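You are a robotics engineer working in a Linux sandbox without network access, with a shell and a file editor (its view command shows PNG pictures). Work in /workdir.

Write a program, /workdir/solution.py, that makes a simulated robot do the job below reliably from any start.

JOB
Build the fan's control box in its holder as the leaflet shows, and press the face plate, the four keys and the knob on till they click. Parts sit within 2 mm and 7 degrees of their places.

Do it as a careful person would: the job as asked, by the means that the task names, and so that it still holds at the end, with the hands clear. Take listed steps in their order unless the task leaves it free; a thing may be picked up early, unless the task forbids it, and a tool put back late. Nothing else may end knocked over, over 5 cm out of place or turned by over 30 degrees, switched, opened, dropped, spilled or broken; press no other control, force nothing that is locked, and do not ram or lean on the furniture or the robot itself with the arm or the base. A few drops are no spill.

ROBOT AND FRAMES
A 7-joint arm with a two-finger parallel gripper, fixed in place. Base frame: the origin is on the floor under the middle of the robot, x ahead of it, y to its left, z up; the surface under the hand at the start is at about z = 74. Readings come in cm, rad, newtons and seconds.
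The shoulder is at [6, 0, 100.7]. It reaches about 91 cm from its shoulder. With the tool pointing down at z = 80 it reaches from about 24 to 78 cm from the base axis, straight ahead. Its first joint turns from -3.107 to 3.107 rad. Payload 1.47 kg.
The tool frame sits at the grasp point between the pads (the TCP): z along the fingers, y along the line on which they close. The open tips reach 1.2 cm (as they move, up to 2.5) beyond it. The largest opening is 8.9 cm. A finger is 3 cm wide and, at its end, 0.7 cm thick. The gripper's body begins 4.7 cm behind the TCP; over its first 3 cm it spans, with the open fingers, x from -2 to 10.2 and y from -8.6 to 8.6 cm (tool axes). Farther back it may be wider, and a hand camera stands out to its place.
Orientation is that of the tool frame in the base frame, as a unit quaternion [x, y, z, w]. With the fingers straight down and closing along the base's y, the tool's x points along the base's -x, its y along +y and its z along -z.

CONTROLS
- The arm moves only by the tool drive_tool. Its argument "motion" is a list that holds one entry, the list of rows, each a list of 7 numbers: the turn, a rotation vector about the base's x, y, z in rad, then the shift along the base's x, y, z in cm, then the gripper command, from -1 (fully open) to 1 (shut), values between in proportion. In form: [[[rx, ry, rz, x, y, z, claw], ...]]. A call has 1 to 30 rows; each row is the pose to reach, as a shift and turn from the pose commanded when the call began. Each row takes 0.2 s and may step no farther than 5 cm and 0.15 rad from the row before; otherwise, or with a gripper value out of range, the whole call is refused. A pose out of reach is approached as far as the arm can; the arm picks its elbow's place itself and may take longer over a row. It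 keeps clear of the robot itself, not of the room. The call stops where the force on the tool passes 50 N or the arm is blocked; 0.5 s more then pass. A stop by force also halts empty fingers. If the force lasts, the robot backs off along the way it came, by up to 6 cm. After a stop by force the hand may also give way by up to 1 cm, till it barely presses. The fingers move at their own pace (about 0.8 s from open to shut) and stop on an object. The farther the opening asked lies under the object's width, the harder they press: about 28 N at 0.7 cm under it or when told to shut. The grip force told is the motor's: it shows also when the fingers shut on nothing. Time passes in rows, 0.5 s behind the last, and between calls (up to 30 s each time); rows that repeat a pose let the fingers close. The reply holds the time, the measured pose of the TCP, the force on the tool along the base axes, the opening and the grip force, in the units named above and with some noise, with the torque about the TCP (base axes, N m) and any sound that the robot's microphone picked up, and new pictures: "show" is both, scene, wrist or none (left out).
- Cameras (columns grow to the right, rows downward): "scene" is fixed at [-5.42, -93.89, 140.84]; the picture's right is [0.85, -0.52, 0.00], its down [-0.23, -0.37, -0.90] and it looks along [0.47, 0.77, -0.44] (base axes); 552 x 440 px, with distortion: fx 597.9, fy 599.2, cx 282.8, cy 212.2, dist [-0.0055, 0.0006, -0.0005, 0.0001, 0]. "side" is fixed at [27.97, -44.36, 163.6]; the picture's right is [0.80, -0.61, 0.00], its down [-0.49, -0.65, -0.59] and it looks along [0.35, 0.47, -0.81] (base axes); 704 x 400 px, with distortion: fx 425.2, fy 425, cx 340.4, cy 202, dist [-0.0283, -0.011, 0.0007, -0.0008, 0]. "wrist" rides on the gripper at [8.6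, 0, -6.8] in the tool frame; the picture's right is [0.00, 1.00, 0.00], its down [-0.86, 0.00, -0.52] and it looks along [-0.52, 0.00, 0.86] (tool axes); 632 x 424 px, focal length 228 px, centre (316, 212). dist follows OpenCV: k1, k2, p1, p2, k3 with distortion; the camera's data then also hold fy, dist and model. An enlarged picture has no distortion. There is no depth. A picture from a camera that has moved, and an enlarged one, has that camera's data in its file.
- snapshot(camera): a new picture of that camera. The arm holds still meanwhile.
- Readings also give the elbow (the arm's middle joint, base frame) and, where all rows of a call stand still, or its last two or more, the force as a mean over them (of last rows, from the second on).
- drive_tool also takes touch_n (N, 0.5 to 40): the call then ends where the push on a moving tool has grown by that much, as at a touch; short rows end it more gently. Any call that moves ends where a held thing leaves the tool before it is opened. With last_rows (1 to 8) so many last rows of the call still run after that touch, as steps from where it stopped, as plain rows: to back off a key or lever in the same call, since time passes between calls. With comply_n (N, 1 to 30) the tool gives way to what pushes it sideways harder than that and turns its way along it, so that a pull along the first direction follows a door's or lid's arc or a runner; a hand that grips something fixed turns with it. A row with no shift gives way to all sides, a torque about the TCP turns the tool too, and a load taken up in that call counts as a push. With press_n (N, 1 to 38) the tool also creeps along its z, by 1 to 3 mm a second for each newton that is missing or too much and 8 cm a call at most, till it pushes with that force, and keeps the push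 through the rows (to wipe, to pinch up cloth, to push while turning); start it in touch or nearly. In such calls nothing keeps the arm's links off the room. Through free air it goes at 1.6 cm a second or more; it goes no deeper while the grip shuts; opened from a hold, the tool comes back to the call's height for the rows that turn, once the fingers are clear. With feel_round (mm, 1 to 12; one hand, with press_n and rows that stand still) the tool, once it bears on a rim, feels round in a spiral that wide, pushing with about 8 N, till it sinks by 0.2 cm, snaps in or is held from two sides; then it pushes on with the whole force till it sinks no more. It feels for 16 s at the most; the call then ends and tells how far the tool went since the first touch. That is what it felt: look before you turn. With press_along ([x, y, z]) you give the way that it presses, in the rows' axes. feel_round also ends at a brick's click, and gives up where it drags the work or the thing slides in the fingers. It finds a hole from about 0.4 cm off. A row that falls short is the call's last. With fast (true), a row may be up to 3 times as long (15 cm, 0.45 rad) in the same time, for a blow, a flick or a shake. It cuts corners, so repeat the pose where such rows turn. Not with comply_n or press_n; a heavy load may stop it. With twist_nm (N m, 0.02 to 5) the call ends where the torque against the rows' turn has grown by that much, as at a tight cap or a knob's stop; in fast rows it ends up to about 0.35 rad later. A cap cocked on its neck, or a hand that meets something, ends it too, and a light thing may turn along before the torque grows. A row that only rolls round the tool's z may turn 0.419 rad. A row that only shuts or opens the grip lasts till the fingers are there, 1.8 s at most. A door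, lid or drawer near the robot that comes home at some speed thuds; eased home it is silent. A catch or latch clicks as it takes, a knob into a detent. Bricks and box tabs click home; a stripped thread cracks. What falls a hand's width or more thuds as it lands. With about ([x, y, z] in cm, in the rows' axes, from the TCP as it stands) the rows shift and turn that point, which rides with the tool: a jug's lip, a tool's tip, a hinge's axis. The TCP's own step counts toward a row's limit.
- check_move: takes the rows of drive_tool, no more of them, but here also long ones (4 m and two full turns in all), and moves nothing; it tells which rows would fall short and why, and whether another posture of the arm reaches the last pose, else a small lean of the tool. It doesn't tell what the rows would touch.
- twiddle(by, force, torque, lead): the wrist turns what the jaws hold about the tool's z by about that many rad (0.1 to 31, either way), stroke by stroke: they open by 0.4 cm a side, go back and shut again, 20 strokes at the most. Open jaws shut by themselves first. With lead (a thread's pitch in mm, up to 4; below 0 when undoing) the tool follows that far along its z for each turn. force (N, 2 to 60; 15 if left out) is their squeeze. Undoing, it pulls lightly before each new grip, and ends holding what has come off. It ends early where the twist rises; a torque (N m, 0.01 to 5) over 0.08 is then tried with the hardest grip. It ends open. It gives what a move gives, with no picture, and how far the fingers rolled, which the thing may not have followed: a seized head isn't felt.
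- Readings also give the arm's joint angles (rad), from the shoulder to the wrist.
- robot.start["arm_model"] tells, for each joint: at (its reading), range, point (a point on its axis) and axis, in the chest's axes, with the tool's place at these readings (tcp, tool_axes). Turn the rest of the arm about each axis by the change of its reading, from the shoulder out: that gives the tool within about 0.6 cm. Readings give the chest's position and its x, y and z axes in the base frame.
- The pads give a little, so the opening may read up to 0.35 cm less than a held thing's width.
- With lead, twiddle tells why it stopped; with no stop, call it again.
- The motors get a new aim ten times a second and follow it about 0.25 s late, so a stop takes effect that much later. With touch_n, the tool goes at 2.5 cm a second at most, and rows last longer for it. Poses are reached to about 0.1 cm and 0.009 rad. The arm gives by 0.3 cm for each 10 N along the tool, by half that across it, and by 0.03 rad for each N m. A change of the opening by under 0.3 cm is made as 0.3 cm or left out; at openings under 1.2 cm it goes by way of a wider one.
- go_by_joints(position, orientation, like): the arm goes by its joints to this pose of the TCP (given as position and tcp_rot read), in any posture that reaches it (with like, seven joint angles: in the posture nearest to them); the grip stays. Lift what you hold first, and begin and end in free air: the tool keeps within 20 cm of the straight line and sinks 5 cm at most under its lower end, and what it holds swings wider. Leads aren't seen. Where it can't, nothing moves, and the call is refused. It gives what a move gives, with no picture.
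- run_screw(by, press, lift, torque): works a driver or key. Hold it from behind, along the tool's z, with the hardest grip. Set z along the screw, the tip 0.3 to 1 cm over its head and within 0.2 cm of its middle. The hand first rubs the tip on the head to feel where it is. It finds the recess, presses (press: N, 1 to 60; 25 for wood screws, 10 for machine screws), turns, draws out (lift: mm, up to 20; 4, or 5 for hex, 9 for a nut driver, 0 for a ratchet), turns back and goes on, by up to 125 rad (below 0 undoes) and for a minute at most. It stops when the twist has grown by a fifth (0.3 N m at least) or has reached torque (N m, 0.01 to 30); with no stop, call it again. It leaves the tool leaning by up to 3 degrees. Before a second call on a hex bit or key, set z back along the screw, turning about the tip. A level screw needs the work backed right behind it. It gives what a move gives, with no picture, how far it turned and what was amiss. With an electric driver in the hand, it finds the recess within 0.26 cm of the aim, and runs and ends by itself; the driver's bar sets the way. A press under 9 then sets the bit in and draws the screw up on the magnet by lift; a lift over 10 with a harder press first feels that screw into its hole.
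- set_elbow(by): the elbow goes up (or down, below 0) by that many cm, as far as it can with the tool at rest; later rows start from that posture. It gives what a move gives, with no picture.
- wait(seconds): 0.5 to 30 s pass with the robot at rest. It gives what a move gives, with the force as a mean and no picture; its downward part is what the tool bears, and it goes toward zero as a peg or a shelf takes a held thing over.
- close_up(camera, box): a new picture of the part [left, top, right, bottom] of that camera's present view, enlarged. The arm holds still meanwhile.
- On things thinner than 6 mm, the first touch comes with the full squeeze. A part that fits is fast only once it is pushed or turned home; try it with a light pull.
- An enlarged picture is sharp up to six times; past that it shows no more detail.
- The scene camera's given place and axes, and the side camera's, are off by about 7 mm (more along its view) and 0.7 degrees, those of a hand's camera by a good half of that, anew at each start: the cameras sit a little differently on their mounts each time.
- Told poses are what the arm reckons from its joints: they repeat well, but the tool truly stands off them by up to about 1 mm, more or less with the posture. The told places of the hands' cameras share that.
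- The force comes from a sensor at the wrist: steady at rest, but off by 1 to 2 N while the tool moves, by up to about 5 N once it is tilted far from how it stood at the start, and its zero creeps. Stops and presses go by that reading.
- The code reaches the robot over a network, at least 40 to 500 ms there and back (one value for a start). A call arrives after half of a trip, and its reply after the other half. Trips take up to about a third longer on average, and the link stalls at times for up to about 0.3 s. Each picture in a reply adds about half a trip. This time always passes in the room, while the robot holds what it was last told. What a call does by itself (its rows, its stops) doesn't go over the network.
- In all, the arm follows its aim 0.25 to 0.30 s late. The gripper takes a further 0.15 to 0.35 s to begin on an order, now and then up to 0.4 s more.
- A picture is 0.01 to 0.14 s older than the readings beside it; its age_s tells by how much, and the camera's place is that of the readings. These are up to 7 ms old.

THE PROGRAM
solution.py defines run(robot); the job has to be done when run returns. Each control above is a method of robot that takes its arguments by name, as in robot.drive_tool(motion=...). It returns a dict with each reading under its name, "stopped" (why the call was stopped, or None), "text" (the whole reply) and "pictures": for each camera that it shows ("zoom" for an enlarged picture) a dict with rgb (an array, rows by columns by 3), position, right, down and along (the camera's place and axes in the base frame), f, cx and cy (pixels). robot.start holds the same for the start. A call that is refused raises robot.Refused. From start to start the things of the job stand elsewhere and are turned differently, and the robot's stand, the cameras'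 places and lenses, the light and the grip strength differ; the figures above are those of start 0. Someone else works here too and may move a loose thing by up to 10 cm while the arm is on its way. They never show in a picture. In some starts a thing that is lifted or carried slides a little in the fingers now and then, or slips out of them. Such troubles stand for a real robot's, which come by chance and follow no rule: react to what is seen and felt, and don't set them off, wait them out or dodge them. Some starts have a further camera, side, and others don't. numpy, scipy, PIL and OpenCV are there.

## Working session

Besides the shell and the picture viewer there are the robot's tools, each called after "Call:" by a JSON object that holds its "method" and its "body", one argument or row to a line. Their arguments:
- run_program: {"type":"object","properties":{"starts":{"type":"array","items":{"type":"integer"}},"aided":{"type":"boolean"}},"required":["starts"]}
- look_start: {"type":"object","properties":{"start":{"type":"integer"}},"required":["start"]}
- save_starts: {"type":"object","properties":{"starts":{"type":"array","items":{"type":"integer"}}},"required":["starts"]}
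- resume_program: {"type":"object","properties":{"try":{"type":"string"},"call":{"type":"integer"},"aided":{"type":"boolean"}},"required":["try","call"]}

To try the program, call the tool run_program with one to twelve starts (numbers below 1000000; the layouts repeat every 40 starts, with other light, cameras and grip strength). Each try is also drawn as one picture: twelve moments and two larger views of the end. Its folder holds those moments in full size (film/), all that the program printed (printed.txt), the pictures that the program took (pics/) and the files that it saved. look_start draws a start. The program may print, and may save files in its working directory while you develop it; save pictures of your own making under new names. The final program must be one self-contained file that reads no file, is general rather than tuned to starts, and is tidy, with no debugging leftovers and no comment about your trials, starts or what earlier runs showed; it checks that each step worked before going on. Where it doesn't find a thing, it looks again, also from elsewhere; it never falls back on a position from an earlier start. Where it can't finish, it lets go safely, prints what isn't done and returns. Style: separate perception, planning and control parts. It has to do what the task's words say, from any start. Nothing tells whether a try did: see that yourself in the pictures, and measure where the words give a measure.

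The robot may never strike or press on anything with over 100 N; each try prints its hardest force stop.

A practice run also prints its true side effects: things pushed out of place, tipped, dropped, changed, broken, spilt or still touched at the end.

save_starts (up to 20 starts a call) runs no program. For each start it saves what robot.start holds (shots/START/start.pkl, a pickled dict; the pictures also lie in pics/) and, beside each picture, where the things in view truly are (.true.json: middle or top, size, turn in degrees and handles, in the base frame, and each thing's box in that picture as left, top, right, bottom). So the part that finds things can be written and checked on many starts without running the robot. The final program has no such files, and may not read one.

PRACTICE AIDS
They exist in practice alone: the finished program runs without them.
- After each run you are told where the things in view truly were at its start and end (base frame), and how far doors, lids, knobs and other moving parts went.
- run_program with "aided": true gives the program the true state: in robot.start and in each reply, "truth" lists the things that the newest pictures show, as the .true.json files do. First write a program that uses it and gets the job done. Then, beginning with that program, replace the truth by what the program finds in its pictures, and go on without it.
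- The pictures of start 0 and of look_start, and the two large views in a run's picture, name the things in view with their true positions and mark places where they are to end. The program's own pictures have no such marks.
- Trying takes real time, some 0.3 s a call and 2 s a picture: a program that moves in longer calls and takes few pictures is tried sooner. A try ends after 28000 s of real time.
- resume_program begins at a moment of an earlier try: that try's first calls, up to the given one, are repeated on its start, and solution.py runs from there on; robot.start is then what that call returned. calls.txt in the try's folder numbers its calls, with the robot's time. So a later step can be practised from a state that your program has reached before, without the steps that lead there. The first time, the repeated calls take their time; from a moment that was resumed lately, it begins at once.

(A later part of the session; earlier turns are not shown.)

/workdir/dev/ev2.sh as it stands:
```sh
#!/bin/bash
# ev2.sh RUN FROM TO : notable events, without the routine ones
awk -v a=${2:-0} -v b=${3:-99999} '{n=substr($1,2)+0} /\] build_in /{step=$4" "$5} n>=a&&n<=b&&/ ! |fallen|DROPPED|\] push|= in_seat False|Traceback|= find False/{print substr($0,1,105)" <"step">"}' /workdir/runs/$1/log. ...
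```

Call:
{"method": "run_program", "body": {
  "starts": [7,18,9,14,16],
  "aided": true
}}

```text
start 7: the program ran to its end; ended at 3039 s after 1375 calls; force stops 0; side effects: none; picture: runs/031_start7/film.png
truly, at the start (base frame, cm): cream switch case middle [52.0, 40.4, 74.8], turned -65.0 degrees; black key stem middle [68.6, -25.6, 76.0], turned 115.0 degrees; black key stem middle [68.7, -10.8, 76.0], turned 69.0 degrees; black key stem middle [88.7, -17.9, 76.0], turned 84.0 degrees; black key stem middle [56.6, -5.9, 76.0], turned -106.0 degrees; orange pilot lamp middle [69.3, -19.5, 75.7], turned 117.0 degrees; steel latch bar middle [76.8, -2.9, 74.2], turned -93.0 degrees; copper speed contact middle [63.5, -9.0, 75.5], turned -90.0 degrees; copper speed contact middle [63.5, -12.0, 75.5], turned -90.0 degrees; copper speed contact middle [63.5, -15.0, 75.5], turned -90.0 degrees; brass contact rail middle [63.5, -22.3, 75.5], turned -90.0 degrees; clockwork timer middle [50.7, 5.0, 76.1], turned 74.0 degrees; grey face plate middle [65.1, 34.1, 74.8], turned -86.0 degrees; red push key middle [39.4, -7.4, 74.7], turned 44.0 degrees; white push key middle [70.9, 4.2, 74.8], turned 24.0 degrees; yellow push key middle [68.7, -29.7, 74.7], turned 155.0 degrees
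truly, at the end (base frame, cm): cream switch case middle [61.1, 8.0, 75.8], turned -90.0 degrees; black key stem middle [61.1, 9.8, 77.4], turned -90.0 degrees; black key stem middle [61.1, 7.4, 77.4], turned 180.0 degrees; black key stem middle [61.1, 14.6, 77.4], turned 179.0 degrees; black key stem middle [61.1, 12.2, 77.4], turned -90.0 degrees; orange pilot lamp middle [61.1, 5.5, 77.1], turned 105.0 degrees; steel latch bar middle [61.1, 10.9, 76.8], turned -91.0 degrees; brass contact rail middle [62.9, 11.0, 76.5], turned -90.0 degrees; clockwork timer middle [61.1, 2.2, 77.4], turned -146.0 degrees; grey face plate middle [61.1, 8.0, 77.5], turned -90.0 degrees; red push key middle [61.0, 14.6, 79.4], turned 91.0 degrees; white push key middle [61.0, 12.2, 79.4], turned -89.0 degrees; yellow push key middle [61.1, 9.8, 79.5], turned -89.0 degrees; blue push key middle [61.1, 7.4, 79.4], turned 91.0 degrees; fluted timer knob middle [61.1, 2.2, 79.2], turned 122.0 degrees

start 18: the program ran to its end; ended at 2774 s after 1151 calls; force stops 0; side effects: none; picture: runs/031_start18/film.png
truly, at the start (base frame, cm): cream switch case middle [43.1, 19.0, 74.8], turned -38.0 degrees; black key stem middle [73.4, -17.2, 76.0], turned 87.0 degrees; black key stem middle [78.9, -28.3, 76.0], turned -46.0 degrees; black key stem middle [76.7, -16.7, 76.0], turned 172.0 degrees; black key stem middle [48.2, -0.9, 76.0], turned -91.0 degrees; orange pilot lamp middle [43.9, -4.6, 75.7], turned 79.0 degrees; steel latch bar middle [68.6, -8.3, 74.2], turned -90.0 degrees; copper speed contact middle [63.5, -14.0, 75.5], turned -90.0 degrees; copper speed contact middle [63.5, -17.0, 75.5], turned -90.0 degrees; copper speed contact middle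 [63.5, -20.0, 75.5], turned -90.0 degrees; brass contact rail middle [63.5, -27.3, 75.5], turned -90.0 degrees; clockwork timer middle [79.3, -10.1, 76.1], turned -93.0 degrees; grey face plate middle [69.1, 36.1, 74.8], turned -119.0 degrees; red push key middle [62.6, -40.8, 74.7], turned -49.0 degrees; white push key middle [52.5, 2.6, 74.7], turned 140.0 degrees; yellow push key middle [40.0, -33.8, 74.7], turned -44.0 degrees
truly, at the end (base frame, cm): cream switch case middle [61.1, 3.0, 75.8], turned -90.0 degrees; black key stem middle [61.1, 2.5, 77.4], turned -180.0 degrees; black key stem middle [61.1, 9.7, 77.4], turned 90.0 degrees; black key stem middle [61.1, 4.8, 77.4], turned -90.0 degrees; black key stem middle [61.1, 7.3, 77.4], turned 0.0 degrees; orange pilot lamp middle [61.0, 0.6, 77.1], turned 169.0 degrees; steel latch bar middle [61.1, 6.0, 76.8], turned -91.0 degrees; copper speed contact middle [59.3, 2.4, 76.5], turned -90.0 degrees; copper speed contact middle [59.3, 4.8, 76.5], turned -90.0 degrees; copper speed contact middle [59.3, 7.2, 76.5], turned -90.0 degrees; brass contact rail middle [62.9, 6.0, 76.5], turned -90.0 degrees; clockwork timer middle [61.1, -2.7, 77.4], turned 0.0 degrees; grey face plate middle [61.1, 3.0, 77.5], turned -90.0 degrees; red push key middle [61.1, 9.6, 79.4], turned 90.0 degrees; white push key middle [61.1, 7.2, 79.4], turned -91.0 degrees; yellow push key middle [61.1, 4.8, 79.4], turned 90.0 degrees
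SKIP knob the knob was not found

start 9: the program ran to its end; ended at 3667 s after 1663 calls; force stops 0; side effects: none; picture: runs/031_start9/film.png
truly, at the start (base frame, cm): cream switch case middle [41.5, 20.0, 74.8], turned -81.0 degrees; black key stem middle [42.0, -8.8, 76.0], turned -156.0 degrees; black key stem middle [62.0, 22.4, 76.0], turned 151.0 degrees; black key stem middle [69.6, -38.1, 76.0], turned -145.0 degrees; black key stem middle [71.3, 1.0, 76.0], turned 4.0 degrees; orange pilot lamp middle [43.9, 7.2, 75.7], turned -81.0 degrees; steel latch bar middle [64.3, -0.9, 74.2], turned -86.0 degrees; copper speed contact middle [58.5, -9.0, 75.5], turned -90.0 degrees; copper speed contact middle [58.5, -12.0, 75.5], turned -90.0 degrees; copper speed contact middle [58.5, -15.0, 75.5], turned -90.0 degrees; brass contact rail middle [58.5, -22.3, 75.5], turned -90.0 degrees; clockwork timer middle [71.3, 29.6, 76.1], turned -6.0 degrees; grey face plate middle [55.1, 35.6, 74.8], turned -79.0 degrees; red push key middle [74.8, -3.7, 74.7], turned 170.0 degrees; white push key middle [69.3, -3.7, 74.8], turned -166.0 degrees; yellow push key middle [67.3, 7.3, 74.7], turned -56.0 degrees
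truly, at the end (base frame, cm): cream switch case middle [56.1, 7.9, 75.8], turned -90.0 degrees; black key stem middle [56.1, 9.8, 77.4], turned -90.0 degrees; black key stem middle [56.1, 7.3, 77.4], turned 180.0 degrees; black key stem middle [56.1, 12.1, 77.4], turned 0.0 degrees; black key stem middle [56.1, 14.5, 77.4], turned -90.0 degrees; orange pilot lamp middle [56.1, 5.5, 77.1], turned 5.0 degrees; steel latch bar middle [56.0, 10.9, 76.8], turned 89.0 degrees; copper speed contact middle [54.3, 9.7, 76.5], turned 90.0 degrees; copper speed contact middle [54.3, 7.4, 76.5], turned -90.0 degrees; copper speed contact middle [57.6, 5.2, 76.2], turned 90.0 degrees; brass contact rail middle [57.9, 10.9, 76.5], turned 90.0 degrees; clockwork timer middle [56.1, 2.1, 77.4], turned 157.0 degrees; grey face plate middle [56.1, 7.9, 77.5], turned -90.0 degrees; red push key middle [56.1, 14.5, 79.4], turned 90.0 degrees; white push key middle [70.9, -9.9, 75.2], turned 158.0 degrees; yellow push key middle [56.1, 9.7, 79.4], turned 90.0 degrees
SKIP contact the contact was not found
SKIP key the white key was not found

start 14: the program ran to its end; ended at 2131 s after 1028 calls; force stops 0; side effects: none; picture: runs/031_start14/film.png
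truly, at the start (base frame, cm): cream switch case middle [46.2, 5.1, 74.8], turned -121.0 degrees; black key stem middle [89.1, -17.1, 76.0], turned 63.0 degrees; black key stem middle [80.9, -0.3, 76.0], turned -17.0 degrees; black key stem middle [57.4, -22.1, 76.0], turned -59.0 degrees; black key stem middle [58.4, 12.3, 76.0], turned -55.0 degrees; orange pilot lamp middle [70.6, -19.5, 75.7], turned 117.0 degrees; steel latch bar middle [74.5, 6.5, 74.2], turned -104.0 degrees; copper speed contact middle [68.5, -9.0, 75.5], turned -90.0 degrees; copper speed contact middle [68.5, -12.0, 75.5], turned -90.0 degrees; copper speed contact middle [68.5, -15.0, 75.5], turned -90.0 degrees; brass contact rail middle [68.5, -22.3, 75.5], turned -90.0 degrees; clockwork timer middle [58.3, 6.8, 76.1], turned -58.0 degrees; grey face plate middle [70.9, 30.1, 74.8], turned -33.0 degrees; red push key middle [53.7, -36.7, 74.7], turned 51.0 degrees; white push key middle [73.9, -10.7, 74.7], turned -115.0 degrees; yellow push key middle [83.6, -19.7, 74.7], turned -106.0 degrees
truly, at the end (base frame, cm): cream switch case middle [66.1, 8.0, 75.8], turned -90.0 degrees; black key stem middle [66.1, 14.6, 77.4], turned 180.0 degrees; black key stem middle [66.1, 12.1, 77.4], turned 89.0 degrees; black key stem middle [66.1, 9.8, 77.4], turned 90.0 degrees; black key stem middle [66.0, 7.3, 77.4], turned -1.0 degrees; orange pilot lamp middle [66.1, 5.4, 77.1], turned -131.0 degrees; steel latch bar middle [66.0, 10.9, 76.8], turned -91.0 degrees; copper speed contact middle [64.3, 7.3, 76.5], turned -90.0 degrees; copper speed contact middle [64.2, 12.1, 76.5], turned -90.0 degrees; copper speed contact middle [64.3, 9.8, 76.5], turned -90.0 degrees; brass contact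 rail middle [67.9, 10.9, 76.5], turned 90.0 degrees; clockwork timer middle [66.1, 2.1, 77.4], turned 27.0 degrees; grey face plate middle [66.1, 8.0, 77.5], turned -90.0 degrees; red push key middle [66.1, 14.5, 79.5], turned 89.0 degrees; white push key middle [66.1, 12.1, 79.5], turned -91.0 degrees; yellow push key middle [66.1, 9.8, 79.4], turned 90.0 degrees

start 16: the program ran to its end; ended at 2323 s after 1081 calls; force stops 0; side effects: none; picture: runs/031_start16/film.png
truly, at the start (base frame, cm): cream switch case middle [42.9, 43.4, 74.8], turned -63.0 degrees; black key stem middle [74.8, 27.6, 76.0], turned 158.0 degrees; black key stem middle [51.4, 15.2, 76.0], turned -130.0 degrees; black key stem middle [44.2, 21.7, 76.0], turned -102.0 degrees; black key stem middle [73.4, -14.2, 76.0], turned 1.0 degrees; orange pilot lamp middle [66.9, -20.5, 75.7], turned 121.0 degrees; steel latch bar middle [68.6, 7.7, 74.2], turned -90.0 degrees; copper speed contact middle [63.5, 1.0, 75.5], turned -90.0 degrees; copper speed contact middle [63.5, -2.0, 75.5], turned -90.0 degrees; copper speed contact middle [63.5, -5.0, 75.5], turned -90.0 degrees; brass contact rail middle [63.5, -12.3, 75.5], turned -90.0 degrees; clockwork timer middle [60.0, 33.7, 76.1], turned -39.0 degrees; grey face plate middle [61.2, 48.9, 74.8], turned 82.0 degrees; red push key middle [75.5, 7.0, 74.7], turned 126.0 degrees; white push key middle [49.7, 11.2, 74.7], turned 140.0 degrees; yellow push key middle [70.3, -8.7, 74.7], turned -12.0 degrees
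truly, at the end (base frame, cm): cream switch case middle [61.0, 18.0, 75.8], turned -90.0 degrees; black key stem middle [61.0, 24.6, 77.4], turned -90.0 degrees; black key stem middle [61.0, 19.8, 77.4], turned -90.0 degrees; black key stem middle [61.0, 17.3, 77.4], turned -1.0 degrees; black key stem middle [61.0, 22.1, 77.4], turned 90.0 degrees; orange pilot lamp middle [61.0, 15.4, 77.1], turned -139.0 degrees; steel latch bar middle [61.0, 21.0, 76.8], turned -90.0 degrees; copper speed contact middle [59.3, 22.1, 76.5], turned 90.0 degrees; copper speed contact middle [59.2, 17.4, 76.5], turned -90.0 degrees; copper speed contact middle [59.2, 19.8, 76.5], turned -90.0 degrees; brass contact rail middle [62.8, 21.0, 76.5], turned 90.0 degrees; clockwork timer middle [61.0, 12.1, 77.4], turned -112.0 degrees; grey face plate middle [61.0, 18.0, 77.5], turned -90.0 degrees; red push key middle [61.0, 24.6, 79.4], turned 90.0 degrees; white push key middle [61.0, 22.2, 79.4], turned -90.0 degrees; yellow push key middle [61.0, 19.8, 79.4], turned 90.0 degrees
SKIP knob the knob was not found
```

```bash
cd /workdir; cat /tmp/reg.txt | cut -c1-220; for r in 031_start18 031_start16; do echo == $r; dev/ev2.sh $r 0 9999 | cut -c1-150 | tail -14; done
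```

```text
244 cases 205 same
029_start0 #348 v309 bar old [70.6 -0.2 75. ] up[-0.14 -0.08  0.99] s0.8 | new [69.7  0.4 74.8] up[0.13 0.07 0.99] s0.61 ok=True | true [70.6 -0.2 74.9]
029_start0 #1366 v733 rail old [ 62.4 -21.3  77.4] up[ 0.21  0.24 -0.95] s0.38 | new [ 62.7 -22.1  79. ] up[0.41 0.21 0.89] s0.48 ok=True | true [ 61.3 -22.3  75. ]
029_start0 #2436 v1162 white key old [63.3 26.1 75.4] up[ 0. -1.  0.] s0.77 | new [63.3 26.3 74.8] up[-0. -0. -1.] s0.41 ok=False | true [63.3 26.2 75.3]
029_start12 #1819 v754 rail old [ 61.8 -15.4  74.1] up[-0. -1. -0.] s0.74 | new [0. 0. 0.] up[0. 0. 0.] s0.00 ok=False | true [ 61.8 -15.5  74.2]
029_start12 #1996 v786 rail old [ 63.8 -16.4  74.2] up[-0.  1. -0.] s0.83 | new [0. 0. 0.] up[0. 0. 0.] s0.00 ok=False | true [ 63.8 -16.5  74.2]
029_start12 #2487 v982 plate old [51.6 49.6 74.8] up[ 0. -0.  1.] s0.84 | new [49.6 46.6 74.8] up[-0.  0.  1.] s0.47 ok=True | true [51.7 49.5 74.8]
029_start13 #211 v97 white key old [46.6  9.9 77.3] up[-0.72  0.22 -0.66] s0.2 | new [45.7 11.8 75.2] up[-0.27 -0.03  0.96] s0.41 ok=False | true [44.3 12.9 74.7]
029_start13 #434 v111 case old [47.7 13.1 74.8] up[ 0. -0.  1.] s0.83 | new [47.9 13.1 75.5] up[ 0.   -0.27  0.96] s0.50 ok=True | true [49.1 13.1 81.7]
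029_start13 #1154 v592 rail old [ 58.4 -17.3  75.7] up[ 0.09 -0.04 -1.  ] s0.85 | new [ 58.4 -17.3  75.7] up[0.08 0.02 1.  ] s0.83 ok=True | true [ 58.5 -17.3  75.5]
029_start13 #1466 v699 rail old [57.8 16.1 77. ] up[-0.  0. -1.] s0.67 | new [57.8 16.1 77. ] up[0. 0. 1.] s0.67 ok=True | true [ 58.5 -17.3  75.5]
029_start13 #2543 v1171 knob old [44.6  2.4 75.6] up[-0.  1. -0.] s0.65 | new [44.6  2.4 74.7] up[0. 0. 1.] s0.30 ok=False | true None
029_start14 #1033 v516 rail old [ 70.9 -20.   74.2] up[ 0.  1. -0.] s0.84 | new [0. 0. 0.] up[0. 0. 0.] s0.00 ok=False | true [ 71.  -19.9  74.2]
029_start14 #1552 v851 knob old [56.3 -7.4 75.6] up[-0.  1. -0.] s0.59 | new [56.3 -7.4 75.5] up[-0.    0.93 -0.36] s0.44 ok=False | true None
029_start16 #247 v93 case old [46.3 35.3 74.8] up[-0. -0. -1.] s0.6 | new [46.6 34.3 74.8] up[ 0. -0.  1.] s0.45 ok=True | true [45.8 36.7 74.8]
029_start16 #1255 v719 yellow key old [67.8 -8.9 74.8] up[-0.35 -0.03  0.94] s0.53 | new [67.7 -9.2 74.8] up[0.34 0.02 0.94] s0.57 ok=True | true [79.9 -2.2 75.2]
029_start16 #1538 v862 yellow key old [68.2 -5.8 75. ] up[ 0.25 -0.15  0.96] s0.43 | new [67.7 -9.  74.8] up[ 0.25 -0.    0.97] s0.50 ok=True | true [79.9 -2.2 75.2]
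029_start16 #1609 v868 rail old [68.1 -6.4 74.2] up[ 0. -1.  0.] s0.84 | new [0. 0. 0.] up[0. 0. 0.] s0.00 ok=False | true [68.1 -6.3 74.2]
029_start16 #2006 v1014 yellow key old [50.6 -0.1 75.3] up[0.02 0.95 0.32] s0.89 | new [50.5 -0.1 75. ] up[0.4  0.   0.92] s0.46 ok=True | true [50.6  0.  75.2]
030_start15 #640 v406 contact old [58.5  2.6 76.4] up[-0.24  0.1   0.97] s0.43 | new [58.5  0.  75.5] up[ 0. -0.  1.] s0.87 ok=True | true [58.4  3.  75.6]
030_start15 #758 v471 contact old [79.1 48.3 74.9] up[1. 0. 0.] s0.46 | new [84.1 51.  74.6] up[ 0. -1. -0.] s0.29 ok=False | true [54.3 24.9 76.5]
030_start15 #1795 v833 blue key old [ 64.7 -14.1  75.1] up[-0.   -0.94  0.34] s0.83 | new [ 64.7 -14.2  74.7] up[ 0.  0. -1.] s0.35 ok=False | true [78.4 -5.  74.7]
030_start17 #245 v187 stem old [48.3 17.8 75.9] up[-0.  0.  1.] s0.33 | new [48.1 17.2 75.9] up[-0. -0.  1.] s0.98 ok=True | true [48.2 17.2 76. ]
030_start17 #1410 v709 stem old [48.2 17.5 75.9] up[-0.  0.  1.] s0.42 | new [48.2 17.2 75.9] up[0. 0. 1.] s0.98 ok=True | true [48.2 17.2 76. ]
030_start17 #1710 v919 yellow key old [ 66.7 -10.4  75.2] up[-0.   -0.94  0.35] s0.8 | new [ 66.8 -10.3  74.7] up[-0.38 -0.    0.93] s0.43 ok=False | true [ 66.8 -10.4  75.2]
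030_start18 #4970 v1738 blue key old [ 66.4 -26.   74.8] up[ 0. -0. -1.] s0.82 | new [ 66.4 -26.   74.8] up[ 0. -0. -1.] s0.83 ok=False | true [ 66.5 -25.9  75.2]
030_start18 #5402 v1808 red key old [ 57.  -37.   75.2] up[ 0.   -0.94  0.35] s0.85 | new [ 56.9 -36.8  75.4] up[0.2  0.37 0.91] s0.46 ok=True | true [ 57.  -37.   75.2]
030_start19 #1287 v535 rail old [ 56.4 -13.2  75.8] up[ 0. -1.  0.] s0.81 | new [ 58.8 -13.2  75.8] up[-0.  1.  0.] s0.47 ok=True | true [ 56.4 -13.2  75.8]
030_start19 #1366 v563 rail old [ 55.4 -13.9  75.7] up[-0. -1.  0.] s0.38 | new [ 55.8 -13.8  75.7] up[ 0. -1. -0.] s0.51 ok=True | true [ 55.8 -13.8  75.8]
030_start19 #2028 v715 rail old [ 57.1 -13.5  75.8] up[-0. -1.  0.] s0.77 | new [ 56.5 -13.7  75.8] up[-0. -1.  0.] s0.39 ok=False | true [ 57.1 -13.6  75.8]
030_start19 #2519 v1034 knob old [42.8 -2.4 75.5] up[-0.  1. -0.] s0.61 | new [42.9 -2.5 75.3] up[-0.08 -0.06  1.  ] s0.31 ok=False | true None
030_start7 #685 v493 stem old [54.  16.3 74.5] up[ 0.  1. -0.] s0.58 | new [53.9 16.2 75. ] up[-0.62 -0.79  0.  ] s0.52 ok=True | true [54.1 16.3 74.5]
030_start7 #3576 v1264 red key old [ 39.6 -10.5  74.7] up[ 0. -0.  1.] s0.28 | new [37.9 -4.6 74.7] up[ 0. -0.  1.] s0.87 ok=True | true [37.9 -4.6 74.7]
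030_start7 #3821 v1307 rail old [44.  -8.2 76. ] up[ 0.03 -0.36  0.93] s0.37 | new [44.4 -7.7 74.7] up[-0.07 -0.97 -0.23] s0.52 ok=True | true [44.6 -7.5 74.2]
030_start9 #885 v396 contact old [ 58.8 -10.   75.5] up[0. 1. 0.] s0.23 | new [55.9 -7.1 75.3] up[-0. -0.  1.] s0.83 ok=True | true [55.8 -7.1 75.2]
030_start9 #1003 v414 contact old [ 58.6 -16.5  75.5] up[ 0. -1.  0.] s0.15 | new [ 58.6 -15.   75.5] up[-0.  1. -0.] s0.37 ok=False | true [ 58.5 -15.   75.5]
030_start9 #1242 v511 contact old [ 59.4 -17.1  75.8] up[ 1. -0. -0.] s0.25 | new [ 55.9 -22.6  80.7] up[-0.92  0.1  -0.38] s0.33 ok=False | true [ 58.5 -22.3  75.5]
030_start9 #1387 v542 contact old [52.1 -2.  76.1] up[-0.09  0.25  0.96] s0.48 | new [0. 0. 0.] up[0. 0. 0.] s0.00 ok=False | true [55.8 -7.1 75.2]
030_start9 #1452 v548 contact old [ 58.6 -10.3  75.5] up[0. 1. 0.] s0.28 | new [56.  -7.1 75.2] up[0. 0. 1.] s0.84 ok=True | true [55.8 -7.1 75.2]
030_start9 #1846 v639 rail old [ 56.9 -37.2  75.3] up[-0.  0.  1.] s0.78 | new [ 57.1 -37.   75.5] up[0.   0.53 0.85] s0.44 ok=False | true [ 56.8 -37.2  75.1]
== 031_start18
[953] DROPPED 0 [62.72, -41.14, 83.58] <key x-6.6>
[966] #1595 red key c[ 62.8 -41.7 74.7] up[ 0. -0. 1.] s0.87 true[ 0. 0. -0.] tilt 0 <key x-6.6>
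[1027] DROPPED 6 [52.42, -2.92, 83.68] <knob x5.8>
[1040] #1725 knob c[53.1 -5. 74.9] up[-0. 0. -1.] s0.91 None <knob x5.8>
[1066] #1799 knob c[50.8 -2.9 74.8] up[-0. 0. 1.] s0.33 None <knob x5.8>
[1066] ! set_down Setback the knob did not stay where it was put <knob x5.8>
[1081] #1860 knob c[50.8 -3. 75.7] up[0. 0.69 0.72] s0.36 None <knob x5.8>
[1087] #1925 knob c[50.8 -2.9 74.8] up[-0. -0. 1.] s0.29 None <knob x5.8>
[1099] = find False <knob x5.8>
[1126] #1986 knob c[50.8 -3. 75.7] up[-0. 0.73 0.69] s0.40 None <knob x5.8>
[1132] #2047 knob c[50.7 -3. 75.9] up[-0. 0.85 0.52] s0.36 None <knob x5.8>
[1138] #2140 knob c[89.1 25. 75.6] up[0. 1. 0.] s0.25 None <knob x5.8>
[1150] = find False <knob x5.8>
[1150] ! build_in Stuck the knob was not found <knob x5.8>
== 031_start16
[682] DROPPED 4 [57.28, 24.16, 84.46] <timer x5.8>
[699] #1564 timer c[54.8 35. 76.1] up[-0. -0. 1.] s0.71 true[-0. 0. -0.] tilt 0 <timer x5.8>
[960] DROPPED 1 [58.83, 30.94, 83.41] <knob x5.8>
[973] #1732 knob c[55.7 33.7 77. ] up[-0. 0.87 0.49] s0.18 None <knob x5.8>
[979] #1841 knob c[54.3 34.5 74.9] up[ 0. 0. -1.] s0.91 None <knob x5.8>
[1003] #1907 knob c[54.4 35.2 75.8] up[-0. 0.76 0.65] s0.35 None <knob x5.8>
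[1003] ! set_down Setback the knob did not stay where it was put <knob x5.8>
[1018] #1968 knob c[54.4 35.2 75.7] up[-0. 0.85 -0.53] s0.36 None <knob x5.8>
[1030] fallen None [1026, 1028, 1030] <knob x5.8>
[1034] = find False <knob x5.8>
[1062] #2053 knob c[54.4 35.2 75.8] up[-0. 0.74 0.67] s0.34 None <knob x5.8>
[1072] fallen None [1068, 1070, 1072] <knob x5.8>
[1080] = find False <knob x5.8>
[1080] ! build_in Stuck the knob was not found <knob x5.8>
```

```bash
cd /workdir; dev/ev2.sh 031_start9 0 9999 | cut -c1-150 | tail -70
```

```text
[511] #934 contact c[ 58.7 -13.6 77. ] up[-0.68 -0.51 -0.53] s0.34 true[-0.2 -1.4 -1.4] tilt <contact x-4.2>
[517] #995 contact c[85. 30.7 76.5] up[ 0.58 -0.32 0.75] s0.30 true[-30.7 -20.9 -0. ] tilt <contact x-4.2>
[527] #1080 contact c[86.3 30.8 74.3] up[-0. 1. -0.] s0.21 true[-32. -21. 2.2] tilt 0 <contact x-4.2>
[533] #1141 contact c[ 58.6 -15.3 76.7] up[ 0.09 -0.95 -0.3 ] s0.39 true[-0.1 0.3 -1.1] til <contact x-4.2>
[545] fallen None [541, 543, 545] <contact x-4.2>
[551] fallen None [547, 549, 551] <contact x-4.2>
[551] = find False <contact x-4.2>
[551] ! build_in Stuck the contact was not found <contact x-4.2>
[563] DROPPED 2 [59.33, -14.37, 84.73] <rail x-3.0>
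[576] #1291 rail c[ 58.6 -21.4 75.9] up[-0.09 -0.02 1. ] s0.84 true[-0.1 0. 0. ] tilt 5 <rail x-3.0>
[586] #1354 contact c[ 58.7 -13.5 76.8] up[0.65 0.57 0.5 ] s0.16 true[-0.2 -1.5 -1.2] tilt 0 <rail x-3.0>
[592] #1444 contact c[79.1 -0.8 74.6] up[-1. -0. -0.] s0.38 true[-20.6 -14.2 1. ] tilt 0 <rail x-3.0>
[604] #1502 contact c[ 58.5 -14.9 75.4] up[ 0. -1. -0.] s0.34 true[-0. -0.1 0.2] tilt 0 <rail x-3.0>
[612] #1563 contact c[ 51.3 -14.6 79.3] up[ 0.22 0.14 -0.97] s0.32 true[ 7.2 -0.4 -3.7] til <rail x-3.0>
[614] = find False <rail x-3.0>
[638] = in_seat False <rail x-3.0>
[667] #1657 rail c[ 58.7 -21.4 76.2] up[ 0. -0. -1.] s0.70 true[-0.2 -0. -0.3] tilt 5 <rail x-3.0>
[691] #1720 contact c[ 52.3 -12.6 77.6] up[-0.89 -0.15 0.43] s0.22 true[ 6.2 -8.8 -1.7] til <rail x-3.0>
[709] = find False <rail x-3.0>
[761] ! insert Setback the rail does not go in <rail x-3.0>
[777] #1836 rail c[48.3 15.6 75.2] up[-0. 0. -1.] s0.73 true[-0.1 -0.1 -0.1] tilt 0 <rail x-3.0>
[800] #1941 white key c[69.5 -3.7 74.9] up[-0.21 -0.11 0.97] s0.76 true[-0.2 -0. -0.1] tilt <rail x-3.0>
[816] #2042 contact c[78.9 -1.3 75. ] up[ 1. 0. -0.] s0.39 true[-20.9 6.1 1.6] tilt 0 <rail x-3.0>
[826] #2116 contact c[58.1 5. 77.2] up[-0. 0. 1.] s0.47 true[-0.1 -0.2 -0.6] tilt 0 <rail x-3.0>
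[896] ! insert Setback the rail does not go in <rail x-3.0>
[910] #2222 rail c[48.2 15.6 75.2] up[-0. -0. -1.] s0.80 true[-0. -0.1 -0.1] tilt 0 <rail x-3.0>
[927] #2294 contact c[58.2 4.9 76.7] up[ 0. 0. -1.] s0.69 true[-0.1 -0.1 -0.2] tilt 0 <rail x-3.0>
[996] DROPPED 8 [63.74, 5.25, 84.65] <timer x5.8>
[1009] #2370 contact c[57.5 5.1 76.4] up[-0.11 0.84 0.53] s0.75 true[-0.1 -0. -0.2] tilt <timer x5.8>
[1021] #2416 timer c[65. 8.3 76.5] up[-0. 0.89 -0.45] s0.13 true[-0.3 1.6 -0.4] tilt 0 <timer x5.8>
[1027] #2525 timer c[64.9 10. 76.1] up[ 0. -0. 1.] s0.71 true[-0.2 -0.1 -0. ] tilt 0 <timer x5.8>
[1127] ! insert Setback the plate does not go in <plate x0.0>
[1151] #2621 contact c[57.7 5.3 76.4] up[ 0.01 -0.92 0.4 ] s0.72 true[-0.2 -0.1 -0.2] tilt <plate x0.0>
[1202] DROPPED 3 [45.51, 4.44, 83.73] <key x0.6>
[1219] #2724 blue key c[41. -0.1 74.8] up[-0. -0. 1.] s0.75 true[15.1 7.5 2.6] tilt 0 <key x0.6>
[1229] #2793 contact c[67.9 -2.1 77. ] up[-0.08 -0.6 -0.79] s0.27 true[-10.3 7.4 -0.8] ti <key x0.6>
[1237] #2837 contact c[69.2 -2.2 74.3] up[-0. -1. 0.] s0.19 true[-11.6 7.5 1.9] tilt 58 <key x0.6>
[1249] #2898 contact c[ 52.2 -12.6 77.9] up[-0.81 -0.01 0.59] s0.25 true[ 5.4 17.9 -1.7] ti <key x0.6>
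[1253] = find False <key x0.6>
[1341] DROPPED 2 [68.07, -6.47, 83.74] <key x-4.2>
[1356] #2998 white key c[70.8 -9.5 75.3] up[-0.46 0.03 0.88] s0.42 true[ 0. -0.4 -0.1] til <key x-4.2>
[1362] #3067 white key c[71. -9.8 75. ] up[-0.36 0.04 0.93] s0.45 true[-0.2 -0.1 0.2] til <key x-4.2>
[1374] = find False <key x-4.2>
[1382] #3128 contact c[71.2 -9.5 76. ] up[-0.21 0.97 -0.09] s0.37 true[-13.6 14.8 0.2] ti <key x-4.2>
[1392] #3213 contact c[78.9 -1. 75. ] up[-1. -0. -0.] s0.38 true[-21.3 6.3 1.2] tilt 58 <key x-4.2>
[1398] #3274 contact c[ 52.2 -12.7 77.6] up[-0.78 -0.26 0.57] s0.23 true[ 5.4 18. -1.4] ti <key x-4.2>
[1404] = find False <key x-4.2>
[1431] #3335 white key c[70.7 -9.5 75.3] up[-0.47 0. 0.88] s0.42 true[ 0.1 -0.4 -0.1] til <key x-4.2>
[1437] #3402 white key c[71. -9.8 75. ] up[-0.25 0.16 0.96] s0.42 true[-0.2 -0.1 0.2] til <key x-4.2>
[1443] #3468 white key c[86.1 30.5 75.6] up[ 0.65 -0.75 -0.14] s0.29 true[-30. -15.9 1.8] <key x-4.2>
[1451] #3533 white key c[86. 30.5 75.8] up[ 0.59 -0.81 -0.04] s0.30 true[-29.9 -15.9 1.6] <key x-4.2>
[1457] = find False <key x-4.2>
[1465] #3594 contact c[71.1 -9.5 75.9] up[-0.37 -0.93 0.02] s0.35 true[-13.5 14.8 0.3] ti <key x-4.2>
[1473] #3655 contact c[85.2 30.6 76.8] up[-0.47 -0.39 -0.79] s0.35 true[-27.3 -19.6 -0.3] ti <key x-4.2>
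[1479] #3718 contact c[86.2 30.8 74.7] up[0. 1. 0.] s0.24 true[-28.3 -19.8 1.8] tilt 0 <key x-4.2>
[1479] = find False <key x-4.2>
[1479] ! build_in Stuck the white key was not found <key x-4.2>
[1493] ! set_down Setback something is in the way <key x-6.6>
[1496] ! set_down Setback something is in the way <key x-6.6>
[1499] ! set_down Setback something is in the way <key x-6.6>
[1502] ! set_down Setback something is in the way <key x-6.6>
[1505] ! set_down Setback something is in the way <key x-6.6>
[1508] ! set_down Setback something is in the way <key x-6.6>
[1511] ! set_down Setback something is in the way <key x-6.6>
[1514] ! set_down Setback something is in the way <key x-6.6>
[1529] #3825 red key c[69.5 -6.5 75.1] up[ 1. 0. -0.] s0.93 true[-0.2 -0. -0.1] tilt 90 <key x-6.6>
[1542] #3880 white key c[70.8 -9.5 75.3] up[-0.46 -0.03 0.89] s0.41 true[ 0.1 -0.4 -0.1] til <key x-6.6>
[1548] #3950 white key c[71. -9.8 75. ] up[-0.37 0.01 0.93] s0.46 true[-0.1 -0.1 0.2] til <key x-6.6>
[1574] #4011 contact c[ 51.4 -10.5 79.1] up[ 0.18 0.18 -0.97] s0.33 true[ 6.2 15.8 -2.9] ti <key x-6.6>
[1580] = find False <key x-6.6>
```

```bash
cd /workdir; cat dev/tfall.py; cat dev/show.py; diff <(sed -n '/^class Outlines/,/^def rivet_evidence/p' src/35_recognising.py) <(sed -n '/^class Outlines/,/^def sight_holder/p' runs/030_start18/solution.py 2>/dev/null) | head -80; ls runs/030_start18
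```

```text
"""tfall.py RUN:state:kind[/tint]:call,call[,call] ... -> general pose finder on saved views"""
from show import *
import time
np.set_printoptions(suppress=True,precision=2,linewidth=200)
ims=[]
for a in sys.argv[1:]:
    r,k,kind,cs=a.split(':'); d=rundir(r); st=pickle.load(open(f'{d}/state{int(k):02d}.pkl','rb'))
    sc=Scene(st['z']); sc.things=[Thing(**t) for t in st['things']]
    for t in sc.things:
        if 'rack' in t.kind: t.tint='wood'
    F=pickle.load(open(d+'/fits.pkl','rb')); info={v[0]:v for f in F for v in f['views']}
    V=[getview(d,*info[int(c)]) for c in cs.split(',')]
    ray=V[0].camera[:3,:3]@np.r_[(V[0].size/2-V[0].centre)/V[0].f,1]; spot=V[0].camera[:3,3]+ray*(st['z']+1-V[0].camera[2,3])/ray[2]
    kind,_,tint=kind.partition('/')
    c=[t for t in sc.things if t.kind==kind and not t.built_in and (not tint or t.tint==tint)]
    thing=min(c,key=lambda t: np.linalg.norm(t.centre-spot) if t.pose is not None else 0); thing.pose=None; thing.racked=False
    t0=time.time(); maps=[evidence(v,thing,sc.standing(thing),st['table']) for v in V]
    o=Outlines(thing.shape,V,maps,spot,3.0,st['z']); fit=recognise_fallen(thing,o,sc)
    print(a,len(o.centres),f'{time.time()-t0:.0f}s',fit and (apply(fit.pose,thing.shape.middle),fit.pose[2,:3],round(fit.support,2),round(fit.strength,2)))
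    for v,m in zip(V,maps):
        if fit:
            thing.pose=fit.pose; ims.append(overlay(v,thing.shape,fit.pose,sc.hiding(thing),260,a,pad=40,gain=.7))
        else: ims.append(cv2.resize(v.rgb,(260,260)))
    ims.append(np.dstack([cv2.resize(((maps[0]+1)*127).astype('u1'),(260,260))]*3))
sheet(ims,6 if len(V)==2 else 4)
"""show.py RUN fit[:view] ... -> v/m.png  (model edges over the pictures); options c=cols s=scale z=crop px raw"""
import sys,glob,json,pickle; sys.path.insert(0,'/workdir/dev')
from sol import *
def rundir(r): return glob.glob(f'/workdir/runs/{r}*')[0]
def getview(d,i,tool,gap,mount,hand=False):
    calls=[int(l.split()[0]) for l in open(d+'/calls.txt') if 'snapshot' in l or 'close_up' in l]
    fs=sorted((x for x in glob.glob(f'{d}/pics/*.png') if 'zoom' in x or 'wrist' in x),key=lambda x:int(x.split('/')[-1].split('_')[0]))
    f=dict(zip(calls[::-1],fs[::-1]))[i]
    c=json.load(open(f[:-4]+'.json')); c['rgb']=cv2.imread(f)[:,:,::-1].copy(); v=View(c,tool,gap,mount); v.id=i
    return v.in_hand() if hand else v
def getfit(d,n):
    f=pickle.load(open(d+'/fits.pkl','rb'))[n]
    f['V']=[getview(d,*v,f['hand']) for v in f['views']]; f['shape']=SHAPES[f['kind']]; f['O']=[(SHAPES[k],p) for k,p in f['others'] if k in SHAPES]
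    return f
def overlay(v,shape,pose,others=(),size=400,label='',raw=False,pad=25,gain=1.0):
    pts,sp,n,_=visible_edges(v,shape,pose,others,4.0); c=v.project(apply(pose,shape.corners))
    lo=np.clip(c.min(0)-pad,0,v.size); hi=np.clip(c.max(0)+pad,0,v.size); h=max((hi-lo).max(),40); m=(lo+hi)/2; k=size/h
    A=np.float32([[k,0,size/2-k*m[0]],[0,k,size/2-k*m[1]]])
    im=cv2.warpAffine((255*(v.rgb/255.)**gain).astype('u1'),A,(size,size),flags=cv2.INTER_CUBIC)
    if not raw:
        for p in sp@A[:,:2].T+A[:,2]: cv2.circle(im,(int(p[0]*16),int(p[1]*16)),12,(255,0,255),-1,cv2.LINE_AA,4)
    cv2.putText(im,label,(3,14),0,.45,(255,255,0),1); return im
def sheet(ims,cols):
    ims=ims+[ims[0]*0]*(-len(ims)%cols)
    cv2.imwrite('/workdir/v/m.png',np.vstack([np.hstack(ims[i:i+cols]) for i in range(0,len(ims),cols)])[:,:,::-1])
if __name__=='__main__':
    d=rundir(sys.argv[1]); o=dict(c=3,s=400,g=0.7,p=25); ims=[]
    for a in sys.argv[2:]:
        if '=' in a: o[a[0]]=float(a[2:]); continue
        raw=a.endswith('r'); a=a.rstrip('r'); f=getfit(d,int(a.split(':')[0]))
        for v in (f['V'] if ':' not in a else [f['V'][int(a.split(':')[1])]]):
            ims.append(overlay(v,f['shape'],f['pose'],f['O'],int(o['s']),f'#{f["n"]} {f["kind"]} v{v.id} {f["support"]:.2f}',raw,o['p'],o['g']))
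    sheet(ims,min(int(o['c']),len(ims)))
28c28
<             half = np.abs(outline).max(0).astype(int) + 5
---
>             half = np.abs(outline).max(0).astype(int) + 1
31,32d30
<             band = cv2.dilate(kernel, np.ones((9, 9))) - cv2.dilate(kernel, np.ones((3, 3)))
<             kernel -= 0.4 * band * kernel.sum() / band.sum()    # more of the same round it speaks against it
69c67
<         moved = replace(thing, pose=shape.flipped(rough, flip))
---
>         moved = replace(thing, pose=nudged(rough, np.r_[0, 0, 0, np.pi * rough[:3, :3] @ flip], shape.middle))
77a76,77
>         if may_lean and thing.kind in RACKED and moved.pose[2, 2] < -0.7:
>             options = [(bonus - 0.15, pose) for bonus, pose in options]     # its rivets would be hidden in a slot
86c86
< def rivet_evidence(thing, view, others):
---
> def sight_holder(view, guess):
calls.txt
film
film.png
fits.pkl
log.txt
pics
printed.txt
solution.py
state00.pkl
state01.pkl
state02.pkl
state03.pkl
state04.pkl
state05.pkl
state06.pkl
state07.pkl
state08.pkl
state09.pkl
state10.pkl
state11.pkl
state12.pkl
state13.pkl
state14.pkl
state15.pkl
state16.pkl
state17.pkl
state18.pkl
```

```bash
cd /workdir; cat src/30_survey.py
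```

```text
# ======================================================================================
# Perception: finding the things on the table by their colour and size
# ======================================================================================

def chroma(rgb):
    """Per pixel: red and blue against green (as logarithms), and the brightness."""
    smooth = cv2.GaussianBlur(rgb.astype(np.float32), (0, 0), 0.8) + 3
    logs = np.log(smooth)
    return logs[..., 0] - logs[..., 1], logs[..., 2] - logs[..., 1], smooth.max(2)


def table_colour(views):
    """The chroma of the green table top, which serves as the white balance."""
    red, blue, bright = np.concatenate([np.reshape(chroma(view.rgb[::3, ::3]), (3, -1)) for view in views], 1)
    green = (red < -0.06) & (blue < -0.05) & (blue > -0.45) & (bright > 50)
    return np.median(red[green]), np.median(blue[green])


def tints(view, table):
    """For each material, how much each pixel looks like it (0 to 1)."""
    red, blue, bright = chroma(view.rgb)
    red, blue = red - table[0], blue - table[1]

    def near(r, b, inner, outer):
        return ramp(np.hypot(red - r, blue - b), outer, inner)

    green = near(0, 0, 0.08, 0.15)
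    lit = bright[green > 0.9]
    level = np.percentile(lit, 60) if len(lit) > 2000 else 125.0
    shrink = 57 / view.f    # the backdrop is taken over the same angle at any enlargement
    backdrop = cv2.resize(np.where(green > 0.5, bright, np.minimum(bright, level)), None, fx=shrink, fy=shrink)
    backdrop = cv2.resize(cv2.medianBlur(backdrop.clip(0, 255).astype(np.uint8), 15), tuple(view.size))
    grey = near(0.18, 0.16, 0.09, 0.15)
    black = np.maximum(ramp(bright / np.maximum(backdrop, 0.4 * level), 0.7, 0.5),
                       grey * ramp(bright / level, 0.85, 0.65)) * near(0.1, 0.1, 0.25, 0.35)
    light = ramp(bright / level, 0.3, 0.5)
    return {
        'table': green * (1 - black),
        'bare': green * ramp(bright / np.maximum(backdrop, 1), 0.68, 0.88),     # neither shaded nor mirrored
        'any': 1 - green * (1 - black),
        'glare': ramp(bright, 235, 250),
        'black': black,
        'metal': np.maximum(grey, black),
        'steel': grey * light,
        'white': near(0.19, 0.15, 0.1, 0.16) * ramp(bright / np.maximum(backdrop, 1), 0.9, 1.25),
        'cream': near(0.24, 0.03, 0.08, 0.14) * light,
        'paper': near(0.22, 0.08, 0.12, 0.18) * light,
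        'grey': near(0.1, 0.24, 0.07, 0.14) * light,
        'wood': near(0.4, -0.17, 0.12, 0.2),
        'rack': ramp(red, 0.15, 0.25) * ramp(blue, -0.02, -0.1),
        'red': ramp(red, 0.45, 0.7) * ramp(blue, -0.2, -0.05),
        'orange': ramp(red, 0.45, 0.6) * ramp(blue, -0.15, -0.3),
        'yellow': ramp(blue, -0.25, -0.4) * ramp(red, 0.55, 0.42),
        'blue': ramp(blue - red, 0.3, 0.5) * ramp(blue, 0.25, 0.4),
    }


def cover(mask, view, points):
    """Clears the mask where the convex hull of the points shows."""
    local = apply(inv(view.camera), points)
    if (local[:, 2] > 0.5).sum() >= 3:
        spots = np.clip(view.pixels(local[local[:, 2] > 0.5]), -5000, 5000)
        cv2.fillConvexPoly(mask, cv2.convexHull(spots.astype(np.int32)), 0)


class Survey:
    """Maps of the table from above, merged from several views, and the search for things in them."""

    CELL = 0.25
    XS, YS = np.arange(16, 104, CELL), np.arange(-64, 76, CELL)

    def __init__(self, views, table, table_z, leaflet=None):
        self.views, self.table_z = views, table_z
        self.weights = [self.open_part(view, leaflet) * self.steepness(view) for view in views]
        self.tints = [{tint: (255 * weight * share).astype(np.uint8) for tint, share in tints(view, table).items()}
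                      for view, weight in zip(views, self.weights)]
        self.grid = np.stack(np.meshgrid(self.XS, self.YS, [0.0], indexing='ij'), -1)[:, :, 0]
        self.layers = {}
        self.top = self.table_top()
        self.free = self.top.copy()
        if leaflet is not None:
            self.claim(SHAPES['leaflet'], leaflet, 0.8)

    @staticmethod
    def steepness(view):
        """How much each pixel counts: the more, the more nearly it looks straight down."""
        spots = np.stack(np.meshgrid(*(np.arange(n) for n in view.size)), -1)
        rays = np.dstack([(spots - view.centre) / view.f, np.ones(spots.shape[:2])]) @ view.camera[:3, :3].T
        return ((np.minimum(rays[..., 2], 0) ** 2 / (rays ** 2).sum(-1)) ** 2).astype(np.float32)

    @staticmethod
    def open_part(view, leaflet):
        mask = np.ones(view.rgb.shape[:2], np.float32)
        for low, high in view.hand.fingers:
            cover(mask, view, apply(view.tool, corners(low - 0.25, high + 0.25)))
        cover(mask, view, apply(view.tool, corners((-2, -9, -5.5), (2.2, 9, -4.0))))
        if leaflet is not None:
            face = [(x, 0.51 * z, z) for x in (-21.8, 21.8) for z in np.linspace(0, 26.5, 12)]
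            cover(mask, view, apply(leaflet, face + [(x, 16, 0) for x in (-21.8, 21.8)]))
        return mask

    def spread(self, pictures, height):
        """The sum of one picture for each view, as they fall on the map at that height."""
        cells = np.array([[0, self.CELL, self.XS[0]], [self.CELL, 0, self.YS[0]], [0, 0, self.table_z + height], [0, 0, 1]])
        total = 0
        for view, picture in zip(self.views, pictures):
            lens = np.array([[view.f, 0, view.centre[0], 0], [0, view.f, view.centre[1], 0], [0, 0, 1, 0]])
            total += cv2.warpPerspective(picture.astype(np.float32), lens @ inv(view.camera) @ cells,
                                         (len(self.YS), len(self.XS)), flags=cv2.INTER_LINEAR | cv2.WARP_INVERSE_MAP)
        return total

    def layer(self, tint, height):
        if (tint, height) not in self.layers:
            self.layers[tint, height] = (self.spread([maps[tint] for maps in self.tints], height) / 255
                                         / (self.spread(self.weights, height) + 0.01))
        return self.layers[tint, height]

    def table_top(self):
        """The cells that lie well inside the green table top."""
        green = (cv2.GaussianBlur(self.layer('table', 0), (0, 0), 0.5 / self.CELL) > 0.6).astype(np.uint8)
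        green = cv2.morphologyEx(green, cv2.MORPH_OPEN, np.ones((9, 9), np.uint8))
        outlines = cv2.findContours(green, cv2.RETR_EXTERNAL, cv2.CHAIN_APPROX_SIMPLE)[0]
        large = [outline for outline in outlines if cv2.contourArea(outline) * self.CELL ** 2 > 150]
        top = np.zeros(green.shape, np.float32)
        if large:
            cv2.fillConvexPoly(top, cv2.convexHull(np.concatenate(large)), 1)
        return cv2.erode(top, np.ones((21, 21), np.uint8), borderValue=0)

    def mean_over(self, layer, length, width, yaw, band=None):
        """The layer's mean over a rectangle (a disc if yaw is None), or over a band round it."""
        half = int((np.hypot(length, width) / 2 + (band[1] if band else 0) * 1.5) / self.CELL) + 1
        x, y = np.mgrid[-half:half + 1, -half:half + 1] * self.CELL
        if yaw is None:
            beyond = np.hypot(x, y) - length / 2
        else:
            c, s = np.cos(yaw), np.sin(yaw)
            beyond = np.maximum(np.abs(x * c + y * s) - length / 2, np.abs(y * c - x * s) - width / 2)
        kernel = (beyond > band[0]) & (beyond <= band[1]) if band else ramp(beyond, self.CELL / 2, -self.CELL / 2)
        return cv2.filter2D(layer, -1, (kernel / kernel.sum()).astype(np.float32))

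    def peaks(self, scores, yaws, count, least, apart=(1.5, 1.5)):
        """The best places in score maps, one map for each yaw: a list of (score, pose)."""
        best, which = np.max(scores, 0) * self.free, np.argmax(scores, 0)
        found = []
        while len(found) < count and best.max() > least:
            i, j = np.unravel_index(best.argmax(), best.shape)
            pose = place(self.XS[i], self.YS[j], self.table_z, yaws[which[i, j]] or 0.0)
            found.append((best[i, j], pose))
            best[(np.abs(apply(inv(pose), self.grid)[..., :2]) < apart).all(-1)] = 0
        return found

    def patches(self, tint, height, length, width=None, count=3, least=0.25, blind=0.0):
        """Places of a rectangle (a disc without width) of a tint; blind is the share for just not being table."""
        layer = (1 - blind) * self.layer(tint, height) + blind * self.layer('any', height)
        yaws = [None] if width is None else list(np.arange(0, 180, 5 if length > 5 else 15) * DEG)
        width = width or length
        scores = [self.mean_over(layer, length, width, yaw) - self.mean_over(layer, length, width, yaw, (0.4, 1.1))
                  for yaw in yaws]
        return self.peaks(scores, yaws, count, least, (max(length, 1.5), max(width, 1.5)))

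    def posts(self, count):
        """Places of upright stems: black all the way up, and thin."""
        layers = [self.layer('black', height) for height in (1.3, 2.2, 3.2)]
        inside = np.mean([self.mean_over(layer, 0.7, 0.7, None) for layer in layers], 0)
        around = np.mean([self.mean_over(layer, 1.0, 1.0, None, (0.5, 1.1)) for layer in layers], 0)
        return self.peaks([inside - around], [None], count, 0.25)

    def leaflet(self):
        """The leaflet's pose, from its lower edge: paper behind it, none in front of it or beside it."""
        paper = self.layer('paper', 0)
        yaws = list(np.arange(-135, -44, 1.5) * DEG)
        scores = []
        for yaw in yaws:
            strip = self.mean_over(paper, 42, 2, yaw)
            behind = np.array([-np.sin(yaw), np.cos(yaw)]) / self.CELL
            front, back = (cv2.warpAffine(strip, np.float32([[1, 0, k * behind[1]], [0, 1, k * behind[0]]]),
                                          strip.shape[::-1]) for k in (1.2, -1.2))
            scores.append(back - front)
        found = self.peaks(scores, yaws, 1, 0.35)
        return found[0][1] if found else None

    def footprint(self, shape, pose, margin):
        local = apply(inv(pose), self.grid + apply(pose, shape.middle)[2] * UP)
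        return ((local > shape.low - margin) & (local < shape.high + margin)).all(-1)

    @classmethod
    def cells(cls, points):
        """The map's indices for points."""
        return tuple(np.clip(np.searchsorted(axis, points[:, k]), 0, len(axis) - 1)
                     for k, axis in enumerate((cls.XS, cls.YS)))

    def claim(self, shape, pose, margin=None):
        """Rules out a thing's footprint for the searches that follow; a tall thing smears farther on the map."""
        margin = 0.2 + 0.27 * np.ptp(apply(pose, shape.corners)[:, 2]) if margin is None else margin
        self.free[self.footprint(shape, pose, margin)] = 0

    def candidates(self, thing):
        """Likely poses of a thing that stands the right way up, best first."""
        length, width, height = thing.shape.size
        if thing.kind == 'stem':
            found = self.posts(3)
        elif thing.kind == 'lamp':
            found = self.patches('orange', 2.8, 0.8, least=0.15)
        elif thing.kind == 'key':
            found = self.patches(thing.tint, 1.3, 2.2)
        elif thing.symmetry == 0:
            found = self.patches('metal', 2.2 if thing.kind == 'timer' else 1.3, length)
        else:
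            found = self.patches(thing.tint, 0.6 if height < 1 else 1.3, length, width, least=0.2)
        return [pose for _, pose in found]

    def fallen(self, thing, near, blind):
        """Likely poses of a thing that may lie on any face, best and nearest to a point first."""
        found = []
        for face in [UP, *TUMBLES.get(thing.kind, [])]:
            sizes = np.ptp(apply(thing.shape.laid(face, (0, 0), 0), thing.shape.corners), axis=0)
            length, width = (1.2, 0.9) if thing.kind == 'lamp' and not blind else sorted(sizes[:2], reverse=True)
            tint = 'metal' if thing.kind == 'knob' else thing.tint
            for score, pose in self.patches(tint, round(0.75 * sizes[2], 1), length, max(width, 0.7), 4, 0.12, blind):
                yaw = yaw_of(pose) + (sizes[1] > sizes[0]) * np.pi / 2
                merit = score - 0.01 * level_distance(pose[:3, 3], near)
                found.append((merit, thing.shape.laid(face, pose[:3, 3], self.table_z, yaw)))
        poses = []
        for _, pose in sorted(found, key=lambda entry: -entry[0]):
            middle = apply(pose, thing.shape.middle)
            if all(level_distance(middle, apply(other, thing.shape.middle)) > 1.5 for other in poses):
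                poses.append(pose)
        return poses[:4]
```

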